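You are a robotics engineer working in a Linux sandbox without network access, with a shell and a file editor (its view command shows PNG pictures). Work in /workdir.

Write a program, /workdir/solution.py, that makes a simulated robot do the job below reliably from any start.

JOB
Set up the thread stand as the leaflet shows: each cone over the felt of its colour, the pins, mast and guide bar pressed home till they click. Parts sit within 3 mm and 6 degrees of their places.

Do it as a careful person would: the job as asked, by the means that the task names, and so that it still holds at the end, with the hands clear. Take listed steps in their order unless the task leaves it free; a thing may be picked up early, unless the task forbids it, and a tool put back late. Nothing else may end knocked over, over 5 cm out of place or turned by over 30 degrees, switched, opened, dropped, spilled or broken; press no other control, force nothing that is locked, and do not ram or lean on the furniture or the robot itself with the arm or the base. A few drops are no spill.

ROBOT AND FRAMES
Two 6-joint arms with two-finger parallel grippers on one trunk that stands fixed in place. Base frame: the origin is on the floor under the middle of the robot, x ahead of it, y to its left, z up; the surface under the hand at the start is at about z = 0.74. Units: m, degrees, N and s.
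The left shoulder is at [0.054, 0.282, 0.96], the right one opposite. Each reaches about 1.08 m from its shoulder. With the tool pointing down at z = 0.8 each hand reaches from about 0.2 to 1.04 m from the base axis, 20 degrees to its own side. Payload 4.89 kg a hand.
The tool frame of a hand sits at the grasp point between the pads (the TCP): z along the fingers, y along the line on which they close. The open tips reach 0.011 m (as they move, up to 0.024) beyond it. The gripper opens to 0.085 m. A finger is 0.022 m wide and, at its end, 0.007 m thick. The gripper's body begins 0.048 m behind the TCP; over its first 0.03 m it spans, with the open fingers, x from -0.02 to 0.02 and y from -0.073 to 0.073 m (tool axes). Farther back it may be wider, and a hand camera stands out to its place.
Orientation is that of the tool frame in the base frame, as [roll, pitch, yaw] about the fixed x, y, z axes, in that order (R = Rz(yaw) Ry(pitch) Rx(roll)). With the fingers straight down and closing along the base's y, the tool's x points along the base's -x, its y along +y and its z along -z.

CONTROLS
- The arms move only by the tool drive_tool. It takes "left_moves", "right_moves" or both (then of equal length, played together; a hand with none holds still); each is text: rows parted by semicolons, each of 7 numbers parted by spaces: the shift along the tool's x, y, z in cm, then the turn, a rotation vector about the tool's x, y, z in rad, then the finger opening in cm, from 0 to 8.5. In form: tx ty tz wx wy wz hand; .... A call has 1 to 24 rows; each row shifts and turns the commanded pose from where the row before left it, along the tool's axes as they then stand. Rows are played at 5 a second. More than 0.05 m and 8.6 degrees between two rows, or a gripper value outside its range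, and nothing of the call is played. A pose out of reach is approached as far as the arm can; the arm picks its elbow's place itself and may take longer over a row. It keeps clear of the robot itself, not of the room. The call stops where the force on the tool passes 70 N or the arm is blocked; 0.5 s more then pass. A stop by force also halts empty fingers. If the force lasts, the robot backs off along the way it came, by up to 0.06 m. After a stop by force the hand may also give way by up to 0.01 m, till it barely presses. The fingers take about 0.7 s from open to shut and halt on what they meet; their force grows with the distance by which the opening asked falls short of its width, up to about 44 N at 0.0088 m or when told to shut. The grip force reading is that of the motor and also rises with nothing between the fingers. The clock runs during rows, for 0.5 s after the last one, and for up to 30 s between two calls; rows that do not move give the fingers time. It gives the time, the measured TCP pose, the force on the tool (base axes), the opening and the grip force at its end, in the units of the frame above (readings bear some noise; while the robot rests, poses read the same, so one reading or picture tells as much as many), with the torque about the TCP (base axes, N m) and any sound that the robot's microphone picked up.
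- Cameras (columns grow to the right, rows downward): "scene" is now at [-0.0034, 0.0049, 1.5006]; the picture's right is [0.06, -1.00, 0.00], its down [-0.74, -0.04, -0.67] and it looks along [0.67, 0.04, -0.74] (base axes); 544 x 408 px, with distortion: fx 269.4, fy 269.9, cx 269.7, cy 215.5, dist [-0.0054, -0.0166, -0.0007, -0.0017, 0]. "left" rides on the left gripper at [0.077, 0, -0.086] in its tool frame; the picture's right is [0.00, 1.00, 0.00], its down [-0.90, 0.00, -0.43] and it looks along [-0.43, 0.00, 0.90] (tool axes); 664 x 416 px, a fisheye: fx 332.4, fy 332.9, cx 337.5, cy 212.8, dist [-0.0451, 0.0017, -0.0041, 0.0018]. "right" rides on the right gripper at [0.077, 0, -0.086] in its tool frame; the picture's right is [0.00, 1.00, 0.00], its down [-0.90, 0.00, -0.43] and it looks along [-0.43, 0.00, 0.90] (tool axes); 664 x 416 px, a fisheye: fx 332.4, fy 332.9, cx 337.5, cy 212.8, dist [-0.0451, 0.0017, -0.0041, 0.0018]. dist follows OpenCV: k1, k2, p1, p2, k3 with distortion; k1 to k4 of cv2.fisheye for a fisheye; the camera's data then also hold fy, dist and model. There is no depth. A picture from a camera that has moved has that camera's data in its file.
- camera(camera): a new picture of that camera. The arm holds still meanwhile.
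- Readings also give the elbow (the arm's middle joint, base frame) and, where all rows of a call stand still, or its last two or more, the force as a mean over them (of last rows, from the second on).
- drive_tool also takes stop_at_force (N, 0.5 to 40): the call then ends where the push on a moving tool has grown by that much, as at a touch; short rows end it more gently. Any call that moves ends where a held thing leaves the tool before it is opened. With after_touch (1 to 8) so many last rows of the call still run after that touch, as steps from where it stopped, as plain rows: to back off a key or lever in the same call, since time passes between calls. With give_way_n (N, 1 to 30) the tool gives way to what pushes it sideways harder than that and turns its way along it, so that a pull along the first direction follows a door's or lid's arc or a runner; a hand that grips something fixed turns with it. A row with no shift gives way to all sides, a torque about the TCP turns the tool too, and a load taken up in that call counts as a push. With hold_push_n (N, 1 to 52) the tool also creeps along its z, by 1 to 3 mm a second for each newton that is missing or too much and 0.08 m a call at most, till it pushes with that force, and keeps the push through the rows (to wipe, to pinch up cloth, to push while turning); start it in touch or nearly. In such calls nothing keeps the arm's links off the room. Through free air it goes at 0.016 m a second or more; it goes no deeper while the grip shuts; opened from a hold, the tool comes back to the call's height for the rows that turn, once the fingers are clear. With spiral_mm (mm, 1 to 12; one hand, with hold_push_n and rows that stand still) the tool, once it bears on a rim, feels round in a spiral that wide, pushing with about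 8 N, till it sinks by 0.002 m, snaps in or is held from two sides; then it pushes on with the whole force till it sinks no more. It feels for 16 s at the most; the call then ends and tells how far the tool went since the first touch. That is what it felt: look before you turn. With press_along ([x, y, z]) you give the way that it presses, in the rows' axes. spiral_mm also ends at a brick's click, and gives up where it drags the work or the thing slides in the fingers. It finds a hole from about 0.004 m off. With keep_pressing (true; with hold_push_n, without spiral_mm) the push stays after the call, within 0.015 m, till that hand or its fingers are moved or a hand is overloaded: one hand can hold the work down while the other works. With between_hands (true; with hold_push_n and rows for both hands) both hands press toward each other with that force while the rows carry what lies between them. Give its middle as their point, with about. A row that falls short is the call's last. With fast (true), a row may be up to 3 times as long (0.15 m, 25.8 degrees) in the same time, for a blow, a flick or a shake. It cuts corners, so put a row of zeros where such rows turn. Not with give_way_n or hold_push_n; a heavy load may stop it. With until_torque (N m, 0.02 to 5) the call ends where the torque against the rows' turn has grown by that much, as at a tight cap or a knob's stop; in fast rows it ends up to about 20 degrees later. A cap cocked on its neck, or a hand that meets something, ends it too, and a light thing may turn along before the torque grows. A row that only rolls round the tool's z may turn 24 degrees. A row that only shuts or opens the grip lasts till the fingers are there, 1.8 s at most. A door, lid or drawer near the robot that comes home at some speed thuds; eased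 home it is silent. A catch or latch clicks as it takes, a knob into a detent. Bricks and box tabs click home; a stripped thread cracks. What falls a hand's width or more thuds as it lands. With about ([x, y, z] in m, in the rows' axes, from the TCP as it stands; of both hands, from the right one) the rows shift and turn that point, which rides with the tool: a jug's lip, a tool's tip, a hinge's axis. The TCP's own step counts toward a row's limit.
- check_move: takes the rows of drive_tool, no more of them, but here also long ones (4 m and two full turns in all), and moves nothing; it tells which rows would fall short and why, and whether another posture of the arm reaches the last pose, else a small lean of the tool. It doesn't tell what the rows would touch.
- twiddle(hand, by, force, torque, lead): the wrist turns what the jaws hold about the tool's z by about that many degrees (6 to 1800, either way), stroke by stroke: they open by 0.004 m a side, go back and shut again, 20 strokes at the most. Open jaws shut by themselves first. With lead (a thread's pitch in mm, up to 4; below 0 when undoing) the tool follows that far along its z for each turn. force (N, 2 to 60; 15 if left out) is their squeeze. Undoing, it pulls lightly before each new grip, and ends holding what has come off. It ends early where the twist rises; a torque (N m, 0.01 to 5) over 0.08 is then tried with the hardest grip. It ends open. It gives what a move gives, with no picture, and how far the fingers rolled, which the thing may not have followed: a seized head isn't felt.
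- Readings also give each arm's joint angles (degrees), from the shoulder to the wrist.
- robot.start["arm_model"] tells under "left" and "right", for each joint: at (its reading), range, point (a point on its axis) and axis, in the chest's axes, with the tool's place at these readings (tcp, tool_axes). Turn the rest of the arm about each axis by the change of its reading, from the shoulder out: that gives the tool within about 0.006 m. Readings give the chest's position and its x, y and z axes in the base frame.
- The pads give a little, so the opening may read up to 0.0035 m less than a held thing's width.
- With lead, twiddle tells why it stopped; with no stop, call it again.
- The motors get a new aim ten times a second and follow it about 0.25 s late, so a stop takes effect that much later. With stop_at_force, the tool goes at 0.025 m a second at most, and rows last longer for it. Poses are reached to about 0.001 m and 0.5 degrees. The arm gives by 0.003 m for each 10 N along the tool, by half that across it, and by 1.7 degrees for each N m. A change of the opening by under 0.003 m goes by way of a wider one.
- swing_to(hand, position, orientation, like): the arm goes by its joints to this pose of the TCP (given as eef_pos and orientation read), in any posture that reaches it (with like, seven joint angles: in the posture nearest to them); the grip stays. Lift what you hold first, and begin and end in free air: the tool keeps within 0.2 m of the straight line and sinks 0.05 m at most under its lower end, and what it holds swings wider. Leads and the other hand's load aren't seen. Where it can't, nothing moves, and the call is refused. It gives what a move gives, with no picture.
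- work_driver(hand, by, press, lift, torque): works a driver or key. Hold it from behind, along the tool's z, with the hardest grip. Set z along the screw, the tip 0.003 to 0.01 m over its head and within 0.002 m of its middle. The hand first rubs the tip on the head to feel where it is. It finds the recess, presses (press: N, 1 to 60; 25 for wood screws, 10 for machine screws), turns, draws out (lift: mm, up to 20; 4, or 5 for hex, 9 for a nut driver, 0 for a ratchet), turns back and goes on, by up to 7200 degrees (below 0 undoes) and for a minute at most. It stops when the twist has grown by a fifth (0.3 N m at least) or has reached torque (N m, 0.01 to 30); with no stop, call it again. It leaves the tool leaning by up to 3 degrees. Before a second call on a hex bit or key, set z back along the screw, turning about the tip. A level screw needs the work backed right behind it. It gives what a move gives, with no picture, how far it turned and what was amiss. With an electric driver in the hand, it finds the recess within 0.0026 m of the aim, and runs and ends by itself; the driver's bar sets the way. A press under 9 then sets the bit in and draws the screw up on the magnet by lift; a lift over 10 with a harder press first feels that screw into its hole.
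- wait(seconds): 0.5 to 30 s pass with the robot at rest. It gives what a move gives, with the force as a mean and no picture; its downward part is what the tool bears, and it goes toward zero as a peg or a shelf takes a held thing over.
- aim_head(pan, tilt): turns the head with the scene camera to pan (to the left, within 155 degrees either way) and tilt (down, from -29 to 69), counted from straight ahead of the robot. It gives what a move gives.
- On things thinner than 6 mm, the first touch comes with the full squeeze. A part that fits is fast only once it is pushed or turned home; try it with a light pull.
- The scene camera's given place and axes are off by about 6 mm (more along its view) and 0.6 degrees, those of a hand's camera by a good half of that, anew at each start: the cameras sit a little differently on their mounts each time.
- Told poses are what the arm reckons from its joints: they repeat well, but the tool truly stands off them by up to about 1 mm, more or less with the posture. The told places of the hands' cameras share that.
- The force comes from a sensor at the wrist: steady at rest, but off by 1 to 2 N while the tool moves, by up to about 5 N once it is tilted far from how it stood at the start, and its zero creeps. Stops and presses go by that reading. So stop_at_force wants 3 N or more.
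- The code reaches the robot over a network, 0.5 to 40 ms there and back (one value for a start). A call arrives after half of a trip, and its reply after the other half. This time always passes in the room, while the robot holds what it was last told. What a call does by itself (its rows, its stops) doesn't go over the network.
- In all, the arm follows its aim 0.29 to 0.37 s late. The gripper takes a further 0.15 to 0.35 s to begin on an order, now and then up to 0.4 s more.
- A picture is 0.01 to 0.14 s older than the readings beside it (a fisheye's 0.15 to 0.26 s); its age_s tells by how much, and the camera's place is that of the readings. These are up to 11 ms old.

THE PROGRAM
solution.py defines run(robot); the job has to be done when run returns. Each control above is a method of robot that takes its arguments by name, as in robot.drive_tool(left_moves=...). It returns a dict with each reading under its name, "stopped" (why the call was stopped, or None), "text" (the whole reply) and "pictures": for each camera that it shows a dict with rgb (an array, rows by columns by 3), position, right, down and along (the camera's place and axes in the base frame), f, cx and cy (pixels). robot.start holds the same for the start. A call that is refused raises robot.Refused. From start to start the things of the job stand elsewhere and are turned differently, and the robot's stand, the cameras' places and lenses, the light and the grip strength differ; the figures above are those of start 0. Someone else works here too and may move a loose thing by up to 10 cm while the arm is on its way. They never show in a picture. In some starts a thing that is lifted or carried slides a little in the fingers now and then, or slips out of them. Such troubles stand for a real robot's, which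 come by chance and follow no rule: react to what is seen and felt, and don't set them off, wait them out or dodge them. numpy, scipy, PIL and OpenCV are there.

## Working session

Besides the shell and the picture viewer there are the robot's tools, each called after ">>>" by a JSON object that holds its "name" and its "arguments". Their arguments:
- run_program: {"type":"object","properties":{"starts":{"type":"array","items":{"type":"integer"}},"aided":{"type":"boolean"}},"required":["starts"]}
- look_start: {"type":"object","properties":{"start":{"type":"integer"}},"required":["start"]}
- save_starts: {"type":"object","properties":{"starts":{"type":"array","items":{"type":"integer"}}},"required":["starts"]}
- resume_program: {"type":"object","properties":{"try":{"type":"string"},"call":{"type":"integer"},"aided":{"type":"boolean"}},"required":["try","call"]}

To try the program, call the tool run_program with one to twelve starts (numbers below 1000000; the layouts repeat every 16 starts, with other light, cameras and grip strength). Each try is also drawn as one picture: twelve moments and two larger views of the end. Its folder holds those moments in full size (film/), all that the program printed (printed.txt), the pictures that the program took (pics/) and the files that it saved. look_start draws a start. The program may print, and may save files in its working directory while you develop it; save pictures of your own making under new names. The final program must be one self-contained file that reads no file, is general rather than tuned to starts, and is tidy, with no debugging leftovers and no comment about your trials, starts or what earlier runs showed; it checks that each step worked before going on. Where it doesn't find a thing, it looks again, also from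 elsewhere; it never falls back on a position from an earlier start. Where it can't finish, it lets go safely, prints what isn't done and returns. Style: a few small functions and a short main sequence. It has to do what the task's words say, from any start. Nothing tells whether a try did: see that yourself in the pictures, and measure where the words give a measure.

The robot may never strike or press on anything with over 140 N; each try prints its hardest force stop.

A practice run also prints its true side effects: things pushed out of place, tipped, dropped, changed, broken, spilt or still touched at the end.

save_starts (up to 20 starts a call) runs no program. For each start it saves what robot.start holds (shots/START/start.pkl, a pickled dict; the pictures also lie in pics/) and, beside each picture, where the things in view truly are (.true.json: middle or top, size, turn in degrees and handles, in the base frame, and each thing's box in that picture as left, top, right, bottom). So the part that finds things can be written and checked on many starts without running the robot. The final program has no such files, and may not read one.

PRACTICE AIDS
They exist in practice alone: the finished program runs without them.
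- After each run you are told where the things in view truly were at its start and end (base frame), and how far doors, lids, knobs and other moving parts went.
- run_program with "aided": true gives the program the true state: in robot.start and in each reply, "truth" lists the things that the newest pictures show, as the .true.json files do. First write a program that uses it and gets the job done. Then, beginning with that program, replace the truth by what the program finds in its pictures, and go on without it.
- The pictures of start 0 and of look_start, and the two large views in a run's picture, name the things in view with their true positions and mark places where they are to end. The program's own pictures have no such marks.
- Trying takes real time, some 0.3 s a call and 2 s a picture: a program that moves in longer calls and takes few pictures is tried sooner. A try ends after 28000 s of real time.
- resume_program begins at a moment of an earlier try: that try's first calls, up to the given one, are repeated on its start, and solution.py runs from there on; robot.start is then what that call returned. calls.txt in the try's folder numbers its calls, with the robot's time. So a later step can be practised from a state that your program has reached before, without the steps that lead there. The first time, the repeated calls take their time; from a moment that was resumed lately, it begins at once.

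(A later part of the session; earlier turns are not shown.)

```bash
cd /workdir && ls && wc -l src/*.py && cat src/a_models.py src/b_vision.py
```

```text
dev
pics
runs
shots
solution.py
src
start0
  137 src/a_models.py
  220 src/b_vision.py
  179 src/c_arm.py
  220 src/d_world.py
  285 src/e_work.py
   45 src/z_debug.py
 1086 total
"""Set up the thread stand in the leaflet's order: pins, holders, cones, caps, mast, guide bar.

Poses are 4 x 4 matrices in the base frame (metres). A thing's own frame lies in
the middle of its underside, z up.
"""
from dataclasses import dataclass

import cv2
import numpy as np
from scipy.optimize import least_squares
from scipy.spatial.transform import Rotation

TABLE = 0.74
UP = np.array([0.0, 0.0, 1.0])
inv = np.linalg.inv


class Trouble(Exception):
    """A step did not work out."""


# ---------------------------------------------------------------- geometry

def frame(position=(0, 0, 0), rotvec=(0, 0, 0)):
    pose = np.eye(4)
    pose[:3, :3] = cv2.Rodrigues(np.array(rotvec, float))[0]
    pose[:3, 3] = position
    return pose


def turn(axis, degrees):
    return frame(rotvec=np.eye(3)["xyz".index(axis)] * np.radians(degrees))


def shifted(pose, by):
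    return frame(by) @ pose


def raised(pose, by):
    return shifted(pose, UP * by)


def apply(pose, points):
    return np.asarray(points, float) @ pose[:3, :3].T + pose[:3, 3]


def rotvec_of(pose):
    return Rotation.from_matrix(pose[:3, :3]).as_rotvec()


def yaw_of(pose):
    return np.degrees(np.arctan2(pose[1, 0], pose[0, 0]))


def tilt_of(pose):
    return np.degrees(np.arccos(np.clip(pose[2, 2], -1, 1)))


def apart(one, other):
    return np.linalg.norm(one[:3, 3] - other[:3, 3])


def ramp(value, zero, one):
    return np.clip((value - zero) / (one - zero), 0, 1)


# ---------------------------------------------------------------- shapes
# A shape is a list of small convex pieces, each given by its corners (sizes in mm).

def drum(radius, bottom, top, top_radius=None, x=0, y=0):
    angles = np.linspace(0, 2 * np.pi, 32, endpoint=False)
    levels = np.linspace(bottom, top, 2 + int((top - bottom) // 25))
    radii = np.linspace(radius, top_radius or radius, len(levels))
    rims = [np.c_[x + r * np.cos(angles), y + r * np.sin(angles), np.full(32, z)] / 1000
            for r, z in zip(radii, levels)]
    return [np.vstack(pair) for pair in zip(rims, rims[1:])]


def brick(length, width, bottom, top, x=0, y=0, tile=25):
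    def spans(low, high):
        cuts = np.linspace(low, high, 2 + int((high - low) // tile)) / 1000
        return list(zip(cuts, cuts[1:]))
    return [np.array([(a, b, c) for a in xs for b in ys for c in zs])
            for xs in spans(x - length / 2, x + length / 2)
            for ys in spans(y - width / 2, y + width / 2) for zs in spans(bottom, top)]


FELTS = {"yellow": (-88, -15), "green": (0, -15), "red": (88, -15)}
SLOT = (0, 38)
BLOCK_HOLES = (-90, -35, 20)
BLOCK_SLOT = 85
LEAFLET_LEAN = 29

# How each thing looks from above: (colour, shape), later layers over earlier ones.
LOOKS = {
    "base": [(None, brick(270, 112, 0, 18))]
            + [(colour, drum(31, 18.5, 18.5, x=x, y=y)) for colour, (x, y) in FELTS.items()]
            + [("black", brick(14, 6.5, 18, 18, *SLOT))],
    "block": [("wood", brick(50, 240, 0, 24))],
    "leaflet": [("white", brick(300, 420, 0, 0, x=150, tile=30))],
    "pin": [(None, drum(3, 0, 12)), ("steel", drum(11, 12, 14)), (None, drum(4, 14, 105))],
    "holder": [("black", drum(24, 0, 3) + drum(13, 3, 31, 11) + drum(8, 31, 34))],
    "cap": [("blue", drum(16, 0, 3) + drum(8.8, 3, 14))],
    "mast": [(None, brick(14, 6, 0, 12)), ("black", brick(22, 14, 12, 16)),
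             (None, brick(14, 6, 16, 146)), ("black", brick(19, 11, 146, 149)),
             (None, brick(14, 6, 149, 161))],
    "bar": [("orange", brick(200, 14, 0, 16) + brick(30, 18, 0, 16)),
            ("white", sum((drum(5.5, 16, 16, x=x) for x in (-88, -30, 30, 88)), []))],
    **{colour + " cone": [(None, drum(23, 0, 3)),
                          (colour, drum(25, 4, 59, 21) + drum(21, 59, 62, 18)),
                          ("white", drum(10, 62, 68)), ("black", drum(5, 68, 68))]
       for colour in FELTS},
}
CORNERS = {kind: np.unique(np.vstack([p for _, shape in layers for p in shape]).round(5), axis=0)
           for kind, layers in LOOKS.items()}


def placed(pose, layers):
    return [(colour, [apply(pose, piece) for piece in shape]) for colour, shape in layers]


def fingertip(opening):
    """How far the tips reach beyond the TCP."""
    return np.sqrt(0.05715 ** 2 - (opening / 2 - 0.005) ** 2) - 0.033


def hand_boxes(opening):
    """Fingers, knuckles, body and camera as (middle, half size) in the tool frame."""
    tip, half = fingertip(opening), opening / 2
    boxes = [((0, 0, -0.063), (0.02, 0.064 + opening / 9, 0.015)),
             ((0, 0, -0.14), (0.04, 0.045, 0.065)), ((0.07, 0, -0.1), (0.03, 0.025, 0.022))]
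    for side in (-1, 1):
        boxes += [((0, side * (half + 0.004), tip - 0.019), (0.011, 0.004, 0.019)),
                  ((0, side * (half + 0.009), tip - 0.033), (0.009, 0.008, 0.014)),
                  ((0, side * (half + 0.018), tip - 0.054), (0.018, 0.018, 0.016))]
    return np.array(boxes)


# ---------------------------------------------------------------- pictures

HUES = {"red": (0, 11), "orange": (24, 12), "wood": (29, 12), "yellow": (49, 13),
        "green": (125, 40), "blue": (226, 35)}


class View:
    """A picture, its camera's pose and the pixels that something known hides."""

    def __init__(self, picture, correction=np.eye(4)):
        self.lens = picture
        self.told = frame(picture["position"])
        axes = np.array([picture[name] for name in ("right", "down", "along")]).T
        self.told[:3, :3] = Rotation.from_matrix(axes).as_matrix()
        self.pose = self.told @ correction
        rgb = cv2.GaussianBlur(picture["rgb"].astype(np.float32), (0, 0), 0.6)
        plain = (rgb.max(2) > 50) & (rgb.min(2) > 0.55 * rgb.max(2))
        self.rgb = rgb / np.median(rgb[plain], axis=0)
        self.hidden = np.zeros(rgb.shape[:2], np.uint8)
        self.maps = {}

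    def project(self, points):
        q = (np.asarray(points, float) - self.pose[:3, 3]) @ self.pose[:3, :3]
        lens, k = self.lens, self.lens["dist"]
        if lens["model"] == "fisheye":
            radius = np.hypot(q[..., 0], q[..., 1]) + 1e-12
            angle = np.minimum(np.arctan2(radius, q[..., 2]), 1.6)
            scale = angle * np.polyval([*k[3::-1], 1], angle ** 2) / radius
            x, y = q[..., 0] * scale, q[..., 1] * scale
        else:
            a, b = q[..., 0] / q[..., 2], q[..., 1] / q[..., 2]
            r2 = np.minimum(a * a + b * b, 2.0)
            scale = np.polyval([k[4], k[1], k[0], 1], r2)
            x = a * scale + 2 * k[2] * a * b + k[3] * (r2 + 2 * a * a)
            y = b * scale + 2 * k[3] * a * b + k[2] * (r2 + 2 * b * b)
        return np.stack([lens["cx"] + lens["f"] * x, lens["cy"] + lens["fy"] * y], -1)

    def ground(self, pixel, height):
        """The point at that height which a pixel shows."""
        lens = self.lens
        matrix = np.array([[lens["f"], 0, lens["cx"]], [0, lens["fy"], lens["cy"]], [0, 0, 1]])
        model = cv2.fisheye if lens["model"] == "fisheye" else cv2
        flat = model.undistortPoints(np.array([[pixel]], float), matrix, np.array(lens["dist"]))
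        ray = self.pose[:3, :3] @ [*flat.ravel(), 1]
        return self.pose[:3, 3] + ray * (height - self.pose[2, 3]) / min(ray[2], -1e-3)

    def likeness(self, colour):
        """For each pixel, from 0 to 1, how much it is of that colour."""
        if colour not in self.maps:
            hue, saturation, value = cv2.split(cv2.cvtColor(self.rgb, cv2.COLOR_RGB2HSV))
            chroma = saturation * value
            if colour == "black":
                like = ramp(np.log(value + chroma + 0.02), 0.3, -1.5)
            elif colour == "white":
                like = ramp(value - chroma, 0.5, 1.5)
            elif colour == "steel":
                like = ramp(saturation, 0.55, 0.15)
            else:
                middle, width = HUES[colour]
                off = np.abs((hue - middle + 180) % 360 - 180)
                like = (ramp(off, width * 1.3, width * 0.7) * ramp(saturation, 0.15, 0.45)
                        * ramp(chroma, 0.04, 0.12))
            self.maps[colour] = like.astype(np.float32)
        return self.maps[colour]

    def paint(self, layers):
        """A picture of the layers' numbers (from 1), and each piece's outline."""
        labels = np.zeros_like(self.hidden)
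        outlines = []
        for number, (colour, shape) in enumerate(layers, 1):
            for piece, pixels in zip(shape, np.split(self.project(np.vstack(shape)),
                                                     np.cumsum([len(p) for p in shape[:-1]]))):
                order = cv2.convexHull(pixels.astype(np.float32), returnPoints=False).ravel()
                cv2.fillConvexPoly(labels, np.int32(pixels[order] * 16), number, shift=4)
                if colour and len(order) > 2:
                    outlines.append((number, piece[order], pixels[order]))
        return labels, outlines

    def hide(self, layers):
        self.hidden |= cv2.dilate(np.uint8(self.paint(layers)[0] > 0), np.ones((5, 5), np.uint8))

    def sample(self, image, pixels, outside=0, how=cv2.INTER_LINEAR):
        pixels = np.float32(pixels).reshape(len(pixels), -1, 2)
        return cv2.remap(image, pixels[..., 0], pixels[..., 1], how, borderValue=outside)


def contour(view, layers):
    """Points on the visible borders of the layers: number, place, pixel, outward normal."""
    labels, outlines = view.paint(layers)
    rows = []
    for number, points, pixels in outlines:
        points, pixels = np.vstack([points, points[:1]]), np.vstack([pixels, pixels[:1]])
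        sides = np.diff(pixels, axis=0)
        run = np.r_[0, np.cumsum(np.linalg.norm(sides, axis=1) + 1e-9)]
        at = np.arange(0.7, run[-1], 2.0)
        side = sides[np.searchsorted(run, at) - 1]
        normals = side[:, ::-1] * [1, -1] / np.linalg.norm(side, axis=1)[:, None]
        rows.append(np.c_[np.full(len(at), number),
                          np.array([np.interp(at, run, c) for c in points.T]).T, normals])
    rows = np.vstack(rows)
    numbers, points, normals = rows[:, 0].astype(int), rows[:, 1:4], rows[:, 4:]
    pixels = view.project(points)
    probes = pixels[:, None] + normals[:, None] * np.array([-1.5, 2.0])[:, None]
    inner, outer = view.sample(labels, probes, 0, cv2.INTER_NEAREST).T
    clear = ~view.sample(view.hidden, probes, 1, cv2.INTER_NEAREST).any(1)
    keep = (inner <= numbers) & (outer < numbers) & clear
    return numbers[keep], points[keep], pixels[keep], normals[keep]


def find_edges(view, layers, reach):
    """For each border point the nearest colour edge: point, its pixel, normal, weight."""
    numbers, points, pixels, normals = contour(view, layers)
    if not len(points):
        return points, pixels, normals, np.zeros(0)
    steps = np.arange(-reach - 2, reach + 2.1, 0.5)
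    probes = pixels[:, None] + normals[:, None] * steps[:, None]
    like = np.zeros(probes.shape[:2])
    for number in np.unique(numbers):
        rows = numbers == number
        like[rows] = view.sample(view.likeness(layers[number - 1][0]), probes[rows])
    rgb = view.sample(view.rgb, probes)
    change = np.linalg.norm(rgb[:, 6:-2] - rgb[:, 2:-6], axis=2)
    drop = np.maximum(like[:, :-8] - like[:, 8:], 0)
    steps = steps[4:-4]
    peaks = (change[:, 1:-1] >= change[:, :-2]) & (change[:, 1:-1] > change[:, 2:])
    merit = peaks * (drop * np.sqrt(change) * np.exp(-0.5 * (steps / reach) ** 2))[:, 1:-1]
    best, rows = merit.argmax(1) + 1, np.arange(len(points))
    before, top, after = (change[rows, best + i] for i in (-1, 0, 1))
    offset = steps[best] + np.clip(0.25 * (after - before) / (2 * top - before - after + 1e-9), -1, 1)
    return points, pixels + normals * offset[:, None], normals, ramp(merit.max(1), 0.015, 0.08)


def refine(view, layers, pose, freedom, reaches=(8, 5, 3, 3), pivot=None):
    """Fit a pose to the picture's edges. Gives it with the share of its border that is found.

    freedom: how far the pose may be off along (mm) and about (degrees) the pivot's axes.
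    """
    pivot = frame(pose[:3, 3]) if pivot is None else pivot
    scale = np.array(freedom) * np.repeat([0.001, np.pi / 180], 3)
    found = np.zeros(6)

    def move(amounts):
        return pivot @ frame(*(amounts * scale).reshape(2, 3)) @ inv(pivot)

    for reach in reaches:
        points, edges, normals, weights = find_edges(
            view, placed(move(found) @ pose, layers), reach)
        if weights.sum() < 8:
            return pose, 0.0
        points = apply(inv(move(found)), points)

        def misses(amounts):
            return ((view.project(apply(move(amounts), points)) - edges) * normals).sum(1)

        for _ in range(4):
            miss = misses(found)
            slopes = np.array([(misses(found + step) - miss) * 1e3 for step in np.eye(6) * 1e-3])
            trust = slopes * weights / (1 + (miss / (reach / 5)) ** 2) / 2
            found -= np.linalg.solve(trust @ slopes.T + np.eye(6), trust @ miss + found)
    return move(found) @ pose, np.mean(weights * (np.abs(misses(found)) < 1.3))


def match(view, layers, pose, anchor, leeway):
    """Slide the layers' picture about by some pixels; gives the best contrast and its pose."""
    labels = view.paint(placed(pose, layers))[0]
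    x, y, width, height = cv2.boundingRect(labels)
    if not width:
        return 0.0, pose
    rim = int(np.clip(0.2 * min(width, height), 2, 6))
    labels = np.pad(labels[y:y + height, x:x + width], rim)
    size = (width + 2 * (rim + leeway), height + 2 * (rim + leeway))
    window = np.float32([[1, 0, rim + leeway - x], [0, 1, rim + leeway - y]])
    clear = cv2.warpAffine(np.float32(view.hidden == 0), window, size)
    scores = []
    for colour in dict.fromkeys(colour for colour, _ in layers if colour):
        inside = np.isin(labels, [n for n, layer in enumerate(layers, 1) if layer[0] == colour])
        if inside.sum() < 6:
            continue
        round_it = cv2.dilate(np.uint8(inside), np.ones((2 * rim + 1,) * 2, np.uint8)) > inside
        like = cv2.warpAffine(view.likeness(colour), window, size) * clear
        seen, rest = ([cv2.matchTemplate(image, np.float32(mask), cv2.TM_CCORR) / mask.sum()
                       for image in (like, clear)] for mask in (inside, round_it))
        contrast = seen[0] / np.maximum(seen[1], 0.7) - rest[0] / np.maximum(rest[1], 0.3)
        scores.append((np.sqrt(inside.sum()), contrast))
    if not scores:
        return 0.0, pose
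    score = sum(w * s for w, s in scores) / sum(w for w, _ in scores)
    _, best, _, at = cv2.minMaxLoc(score)
    point = apply(pose, anchor)
    moved = view.ground(view.project(point) + at - leeway, point[2])
    return best, shifted(pose, moved - point)


def search(view, layers, rests, allowed, colour=None):
    """Where the picture may show a thing in one of its resting poses: (score, pose), best first."""
    colour = colour or next(colour for colour, _ in layers if colour)
    corners = np.vstack([p for name, shape in layers if name == colour for p in shape])
    anchor = (corners.min(0) + corners.max(0)) / 2
    mask = np.uint8((view.likeness(colour) > 0.6) & (view.hidden == 0))
    count, _, boxes, middles = cv2.connectedComponentsWithStats(mask)
    finds = []
    for box, middle in zip(boxes[1:], middles[1:]):
        spot = view.ground(middle, apply(rests[0], anchor)[2])
        if box[4] < 8 or not allowed(spot, 0.05):
            continue
        reach = np.linalg.norm(spot - view.pose[:3, 3]) / view.lens["f"]
        if box[4] * reach ** 2 < 0.1 * np.prod(np.sort(np.ptp(corners, axis=0))[1:]):
            continue
        tries = []
        for rest in rests:
            point = apply(rest, anchor)
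            pose = shifted(rest, view.ground(middle, point[2]) - point)
            tries.append(match(view, layers, pose, anchor, int(max(box[2:4]) / 2) + 3))
        score, pose = max(tries, key=lambda find: find[0])
        score, pose = match(view, layers, pose, anchor, 3)
        if allowed(pose[:3, 3], 0):
            finds.append((score, pose))
    return sorted(finds, key=lambda find: -find[0])
```

```bash
cd /workdir && cat src/c_arm.py src/d_world.py
```

```text
# ---------------------------------------------------------------- arms

FINGERS_DOWN = turn("y", 180)


def row(start, end, opening):
    step = inv(start) @ end
    return " ".join(f"{v:.5f}" for v in [*step[:3, 3] * 100, *rotvec_of(step), opening * 100])


def between(start, end, step):
    """Evenly spaced poses after start, up to end."""
    twist = rotvec_of(inv(start) @ end)
    count = int(max(apart(start, end) / step, np.linalg.norm(twist) / 0.14)) + 1
    return [shifted(start @ frame(rotvec=twist * part), (end - start)[:3, 3] * part)
            for part in np.arange(1, count + 1) / count]


def box_distance(points, boxes):
    """The least distance of points from (middle, half size) boxes; below 0 inside."""
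    over = np.abs(points[:, None] - boxes[:, 0]) - boxes[:, 1]
    distance = np.linalg.norm(np.maximum(over, 0), axis=2) + np.minimum(over.max(2), 0)
    return distance.min(initial=1.0)


class Arm:
    """One arm with its gripper, its camera and the part that it holds."""

    def __init__(self, robot, name):
        self.robot, self.name = robot, name
        self.side = 1 if name == "left" else -1
        self.axis = np.array([0.06, 0.42 * self.side, 0.96])
        self.rest = frame((0.36, 0.42 * self.side, 1.05)) @ FINGERS_DOWN
        self.correction = np.eye(4)
        self.opening = 0.085
        self.part = self.grip = None
        self.heard = ""
        self.note(robot.start)

    def note(self, reply):
        angles = Rotation.from_euler("xyz", reply[self.name + "_orientation"], degrees=True)
        self.pose = frame(reply[self.name + "_eef_pos"], angles.as_rotvec())
        self.gap = reply[self.name + "_finger_gap"]
        self.force = np.array(reply[self.name + "_force"])
        self.heard += str(reply.get("heard", ""))

    def bearing(self, point):
        """The direction (degrees) in which the arm points with its wrist at that point."""
        x, y = point[:2] - self.axis[:2]
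        aside = np.arcsin(min(0.134 / np.hypot(x, y), 1))
        return np.degrees(np.arctan2(y, x) + self.side * aside)

    def posture(self, tool):
        """For a pose of the tool: the reach to spare, the wrist's roll, points in the links."""
        wrist = apply(tool, (0, 0, -0.242))
        out, across = turn("z", self.bearing(wrist))[:3, :2].T
        link = np.cross(tool[:3, 2], across)
        square = np.linalg.norm(link)
        link /= square
        root = wrist - 0.1 * link
        span = np.hypot((root - self.axis) @ out, root[2] - self.axis[2])
        roll = np.degrees(np.arctan2(link @ tool[:3, 1], -link @ tool[:3, 0]))
        spare = min(0.811 - span, span - 0.2, square - 0.4, (166 - abs(roll)) / 500,
                    self.side * tool[1, 3] + 0.3)
        knuckle = root + self.side * 0.127 * across
        return spare, roll, np.array([apply(tool, (0, 0, -0.18)), wrist, root, knuckle])

    def clearance(self, tool, opening, cloud):
        """How far the hand, the wrist and a held part stay from the points and the table."""
        boxes = hand_boxes(opening)
        links = self.posture(tool)[2]
        lowest = apply(tool, boxes[:, 0])[:, 2] - boxes[:, 1] @ np.abs(tool[2, :3])
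        near = cloud[(cloud[:, 2] > lowest.min() - 0.03)
                     & (np.linalg.norm(cloud - tool[:3, 3], axis=1) < 0.4)]
        gaps = [box_distance(apply(inv(tool), near), boxes), lowest[:3].min() - TABLE,
                np.linalg.norm(near[:, None] - links, axis=2).min(initial=1.0) - 0.065,
                links[:, 2].min() - 0.065 - TABLE]
        if self.part:
            corners = CORNERS[self.part.kind]
            box = np.array([[(corners.max(0) + corners.min(0)) / 2, np.ptp(corners, axis=0) / 2]])
            gaps.append(box_distance(apply(inv(tool @ self.grip), cloud), box))
        return min(gaps)

    def drive(self, poses, step=0.04, still=0, **options):
        """Go through the poses in straight lines; gives why the move stopped, or None."""
        path = [self.pose]
        for pose in poses:
            path += between(path[-1], pose, step)
        path += path[-1:] * still
        rows = [row(a, b, self.opening) for a, b in zip(path, path[1:])]
        for first in range(0, len(rows), 24):
            moves = {self.name + "_moves": ";".join(rows[first:first + 24])}
            reply = self.robot.drive_tool(**moves, **options)
            self.note(reply)
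            log_drive(self, reply, options)  #D
            if reply["stopped"]:
                return reply["stopped"]
        return None

    def move(self, poses, step=0.04):
        """A move through free air, which nothing should stop."""
        stopped = self.drive(poses, step)
        if stopped:
            raise Trouble(stopped)

    def settle(self, pose, within):
        """Go to a pose nearby and correct what the arm falls short by, sideways."""
        for _ in range(4):
            self.move([pose], 0.015)
            off = (self.pose - pose)[:3, 3]
            if np.hypot(*off[:2]) < within and abs(off[2]) < 0.0015:
                return

    def set_fingers(self, opening):
        self.opening = opening
        self.drive([], still=1)

    def angles(self, tool):
        """The tool's lean (a level rotation vector) and its heading within the wrist's range."""
        axis = np.cross(-UP, tool[:3, 2])
        lean = axis * np.arccos(np.clip(-tool[2, 2], -1, 1)) / (np.linalg.norm(axis) + 1e-12)
        heading = yaw_of(frame(rotvec=-lean) @ tool @ FINGERS_DOWN)
        ahead = self.bearing(apply(tool, (0, 0, -0.242))) - self.posture(tool)[1]
        return np.array([*lean, ahead + (heading - ahead + 180) % 360 - 180])

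    def route(self, goal, height, inward):
        """Poses up to a height, over (drawn in toward the shoulder) and down to the goal."""
        def above(pose):
            out = turn("z", self.bearing(pose[:3, 3]))[:3, 0]
            return shifted(pose, UP * max(height - pose[2, 3], 0) - out * inward)
        start, end = above(self.pose), above(goal)
        first, last = self.angles(start), self.angles(end)
        swing = np.linalg.norm((last - first) * [1, 1, 1, np.pi / 180])
        count = int(max(apart(start, end) / 0.04, swing / 0.13)) + 1
        over = []
        for part in np.arange(1, count + 1) / count:
            *lean, heading = first + (last - first) * part
            place = (start + (end - start) * part)[:3, 3]
            over.append(frame(place, lean) @ turn("z", heading) @ FINGERS_DOWN)
        return between(self.pose, start, 0.03) + over + between(end, goal, 0.03)

    def travel(self, goal, cloud):
        """Go to a pose by the shortest route that keeps well clear of everything."""
        def cost(route, limit):
            total = sum(apart(a, b) for a, b in zip([self.pose] + route, route))
            for pose in route:
                total += 200 * max(-self.posture(pose)[0], 0)
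            for pose in route:
                if total > limit:
                    break
                gap = self.clearance(pose, max(self.opening, self.gap), cloud)
                total += 2000 * max(0.025 - gap, 0) ** 2
            return total

        best, least = None, np.inf
        for inward in (0, 0.04, 0.1):
            for height in np.arange(max(self.pose[2, 3], goal[2, 3], 0.86), 1.13, 0.025):
                route = self.route(goal, height, inward)
                total = cost(route, least)
                if total < least:
                    best, least = route, total
        log("travel", self.name, goal[:3, 3].round(3), f"cost {least:.2f} top {max(p[2, 3] for p in best):.3f}")  #D
        self.move(best, 0.045)
        if apart(self.pose, goal) > 0.01:
            raise Trouble(f"the {self.name} hand did not get to its place")

    def look(self):
        """A picture from the hand, with the gripper marked as hidden."""
        reply = self.robot.camera(camera=self.name)
        self.note(reply)
        view = View(reply["pictures"][self.name], self.correction)
        boxes = hand_boxes(self.gap)
        fingers = [piece + middle for middle, half in boxes[[0, 3, 4, 5, 6, 7, 8]]
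                   for piece in brick(*half[:2] * 2000, -half[2] * 1000, half[2] * 1000)]
        view.hide(placed(self.pose, [(None, fingers)]))
        log_view(self, reply, view)  #D
        return view


# ---------------------------------------------------------------- the table and what is on it

FLAT = (4, 4, 0.3, 0.05, 0.05, 4)
ROUND = (4, 4, 0.3, 0.05, 0.05, 0.05)
YAW_STEPS = {"base": range(0, 360, 6), "block": range(0, 180, 6), "bar": range(0, 180, 4)}
LOOSE = ["bar"] + [colour + " cone" for colour in FELTS] + ["cap"] * 3 + ["holder"] * 3


@dataclass(eq=False)
class Thing:
    """A thing; its place is given on its carrier (base or block), if it has one."""
    kind: str
    place: np.ndarray = None
    carrier: "Thing" = None

    @property
    def pose(self):
        return self.carrier.pose @ self.place if self.carrier else self.place

    @property
    def known(self):
        return self.place is not None and (not self.carrier or self.carrier.known)

    def layers(self):
        return placed(self.pose, LOOKS[self.kind])


def standing(kind):
    return [frame((0, 0, TABLE)) @ turn("z", yaw) for yaw in YAW_STEPS.get(kind, [0])]


class World:
    """The robot and what it knows of the things."""

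    def __init__(self, robot):
        self.robot = robot
        self.arms = [Arm(robot, "left"), Arm(robot, "right")]
        self.head_correction = np.eye(4)
        self.leaflet, self.base, self.block = Thing("leaflet"), Thing("base"), Thing("block")
        self.parts = [Thing(kind) for kind in LOOSE]
        self.parts += [Thing("pin", frame((0, y / 1000, 0.012)), self.block) for y in BLOCK_HOLES]
        self.parts += [Thing("mast", frame((0, BLOCK_SLOT / 1000, 0.012)), self.block)]

    def things(self, but=()):
        return [thing for thing in [self.leaflet, self.base, self.block] + self.parts
                if thing.known and thing not in but and thing.carrier not in but]

    def cloud(self, but=()):
        return np.vstack([apply(thing.pose, CORNERS[thing.kind]) for thing in self.things(but)])

    def carried(self, carrier):
        """The layers of the base or block with all that is on it, in its own frame."""
        layers = list(LOOKS[carrier.kind])
        for part in self.parts:
            if part.carrier is carrier:
                layers += placed(part.place, LOOKS[part.kind])
        return layers

    def go(self, arm, goal):
        """Move one hand, with the other one out of its way."""
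        for other in self.arms:
            if other is not arm:
                self.park(other)
        arm.travel(goal, self.cloud())

    def park(self, arm):
        if apart(arm.pose, arm.rest) > 0.02:
            arm.travel(arm.rest, self.cloud())

    def overview(self):
        reply = self.robot.camera(camera="scene")
        view = View(reply["pictures"]["scene"], self.head_correction)
        log_view(None, reply, view)  #D
        return view

    def spot(self, view, thing, near=None):
        """The best match for a thing in a picture, as (score, pose); other things are left out."""
        def allowed(point, margin):
            reach = min(np.linalg.norm(point[:2] - arm.axis[:2]) for arm in self.arms)
            if point[0] < 0.36 - margin or abs(point[1]) > 0.6 + margin or reach > 1.05 + margin:
                return False
            if near is not None and np.linalg.norm(point[:2] - near[:2, 3]) > 0.13 + margin:
                return False
            foot = view.project([*point[:2], TABLE])
            return margin > 0 or cv2.pointPolygonTest(sheet, tuple(foot), False) < 0

        corners = view.project(apply(self.leaflet.pose, CORNERS["leaflet"]))
        sheet = cv2.convexHull(np.float32(corners))
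        hidden = view.hidden.copy()
        for other in self.things(but=[thing, self.leaflet]):
            view.hide([layer for layer in other.layers() if layer[0]])
        layers = self.carried(thing) if thing is self.base else LOOKS[thing.kind]
        finds = search(view, layers, standing(thing.kind), allowed,
                       "green" if thing is self.base else None)
        view.hidden = hidden
        return finds[0] if finds else (0.0, None)


def find_leaflet(view):
    slope = turn("y", LEAFLET_LEAN - 90)
    finds = [match(view, LOOKS["leaflet"], frame((x, y, TABLE)) @ turn("z", yaw) @ slope, (0, 0, 0), 22)
             for x in (0.93, 1.05) for y in (-0.15, 0, 0.15) for yaw in range(-16, 17, 4)]
    pose = max(finds, key=lambda find: find[0])[1]
    return refine(view, LOOKS["leaflet"], pose, (20, 20, 0.1, 0.05, 0.05, 5))[0]


def orient_block(view, pose):
    """Of the block's two ends, take the one with the mast's black collars as its +y."""
    mast = placed(frame((0, BLOCK_SLOT / 1000, 0.012)), LOOKS["mast"])
    ends = [pose, pose @ turn("z", 180)]
    scores = [match(view, mast, end, (0, 0, 0), 2)[0] for end in ends]
    log("block ends", np.round(scores, 2))  #D
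    return ends[int(np.argmax(scores))]


def survey(world, view):
    """Place all the things that a picture of the whole table shows."""
    loose = [world.base, world.block] + [part for part in world.parts if not part.carrier]
    for thing in loose:
        thing.place = None
    world.leaflet.place = find_leaflet(view)
    for thing in loose:
        score, pose = world.spot(view, thing)
        if score > 0.36:
            thing.place = orient_block(view, pose) if thing is world.block else pose
        log_thing("survey", thing, score)  #D


def over(world, arm, point, heading, lowest):
    """The lowest clear pose with the fingers down over a point, drawn in till it is in reach."""
    cloud = world.cloud()
    bearing = arm.bearing(point)
    for inward in np.arange(0, 0.4, 0.02):
        for height in np.arange(lowest, 1.1, 0.02):
            tool = (frame((*point[:2], height)) @ turn("z", bearing) @ frame((-inward, 0, 0))
                    @ turn("z", heading) @ FINGERS_DOWN)
            if arm.posture(tool)[0] > 0 and arm.clearance(tool, arm.opening, cloud) > 0.03:
                return tool
    raise Trouble("there is no clear place to look from")


def measure_base(world, view, anywhere=False):
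    """Fit the base's felts in a hand's picture; if it has moved, look for it."""
    layers = world.carried(world.base)
    marks = layers[:len(LOOKS["base"])] + [(None, shape) for _, shape in layers[len(LOOKS["base"]):]]
    freedom = (4, 4, 0.7, 0.05, 0.05, 3)
    pose, share = refine(view, marks, world.base.pose, freedom, (4, 3, 3))
    if share < 0.55 and anywhere:
        score, pose = world.spot(view, world.base)
        if score > 0.3:
            pose, share = refine(view, marks, pose, (8, 8, 2, 0.05, 0.05, 4), (14, 8, 4, 3, 3))
    if share >= 0.55:
        world.base.place = shifted(pose, UP * (TABLE - pose[2, 3]))
    log_thing("base", world.base, share, pose)  #D
    return pose if share >= 0.55 else None


def calibrate(world, arm):
    """Find how the hand's camera sits on its mount, from the base seen at several wrist turns."""
    sights = []
    for heading, lowest in ((0, 0.97), (-80, 0.87), (0, 0.87), (80, 0.87)):
        world.go(arm, over(world, arm, world.base.pose[:3, 3], heading, lowest))
        view = arm.look()
        if measure_base(world, view, anywhere=True) is None:
            raise Trouble("the base is not where it was")
        pose = refine(view, LOOKS["base"], world.base.pose, (4, 4, 4, 1, 1, 2), (4, 3, 3))[0]
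        points, *edges = find_edges(view, placed(pose, LOOKS["base"]), 3)
        sights.append((view, apply(inv(pose), points), *edges))

    def unpack(amounts):
        mount = frame(amounts[:3] * 0.003, amounts[3:6] * 0.006)
        x, y, yaw = amounts[6:] * 0.05
        return mount, world.base.pose @ frame((x, y, 0), (0, 0, yaw))

    def misses(amounts):
        mount, base = unpack(amounts)
        rows = [amounts]
        for view, points, edges, normals, weights in sights:
            view.pose = view.told @ mount
            rows.append(((view.project(apply(base, points)) - edges) * normals).sum(1) * weights)
        return np.concatenate(rows)

    fit = least_squares(misses, np.zeros(9), loss="soft_l1", f_scale=0.5)
    log("calibration", arm.name, (fit.x[:3] * 3).round(2), np.degrees(fit.x[3:6] * 0.006).round(2), np.percentile(np.abs(fit.fun), [50, 80, 95]).round(2))  #D
    if np.percentile(np.abs(fit.fun), 80) > 1.0:
        raise Trouble("the base moved between the pictures")
    arm.correction, world.base.place = unpack(fit.x)
    log_thing("calibrated", world.base, 1)  #D


def correct_head(world, view):
    """Set the head camera's pose right by the base, whose place the hands have measured."""
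    layers = LOOKS["base"]
    score, pose = match(view, layers, world.base.pose, (0, 0, 0), 12)
    seen = refine(view, layers, pose, (5, 5, 0.1, 0.05, 0.05, 1), (3, 2, 2))[0]
    rays = [p[:3, 3] - view.pose[:3, 3] for p in (seen, world.base.pose)]
    twist = np.cross(*[ray / np.linalg.norm(ray) for ray in rays])
    log("head", round(score, 2), np.degrees(twist).round(2))  #D
    if score > 0.4 and np.linalg.norm(twist) < 0.04:
        world.head_correction = world.head_correction @ frame(rotvec=twist @ view.pose[:3, :3])
        view.pose = view.told @ world.head_correction


def prepare(world):
    """Clear the view, find the things and calibrate the three cameras."""
    world.robot.aim_head(pan=0, tilt=46)
    for arm in world.arms:
        if apart(arm.pose, arm.rest) > 0.02:
            arm.move([raised(arm.pose, max(1.05 - arm.pose[2, 3], 0)), arm.rest])
    survey(world, world.overview())
    if not world.base.known:
        raise Trouble("the base is not to be seen")
    for arm in reversed(world.arms):
        calibrate(world, arm)
    world.park(world.arms[0])
    view = world.overview()
    correct_head(world, view)
    survey(world, view)
```

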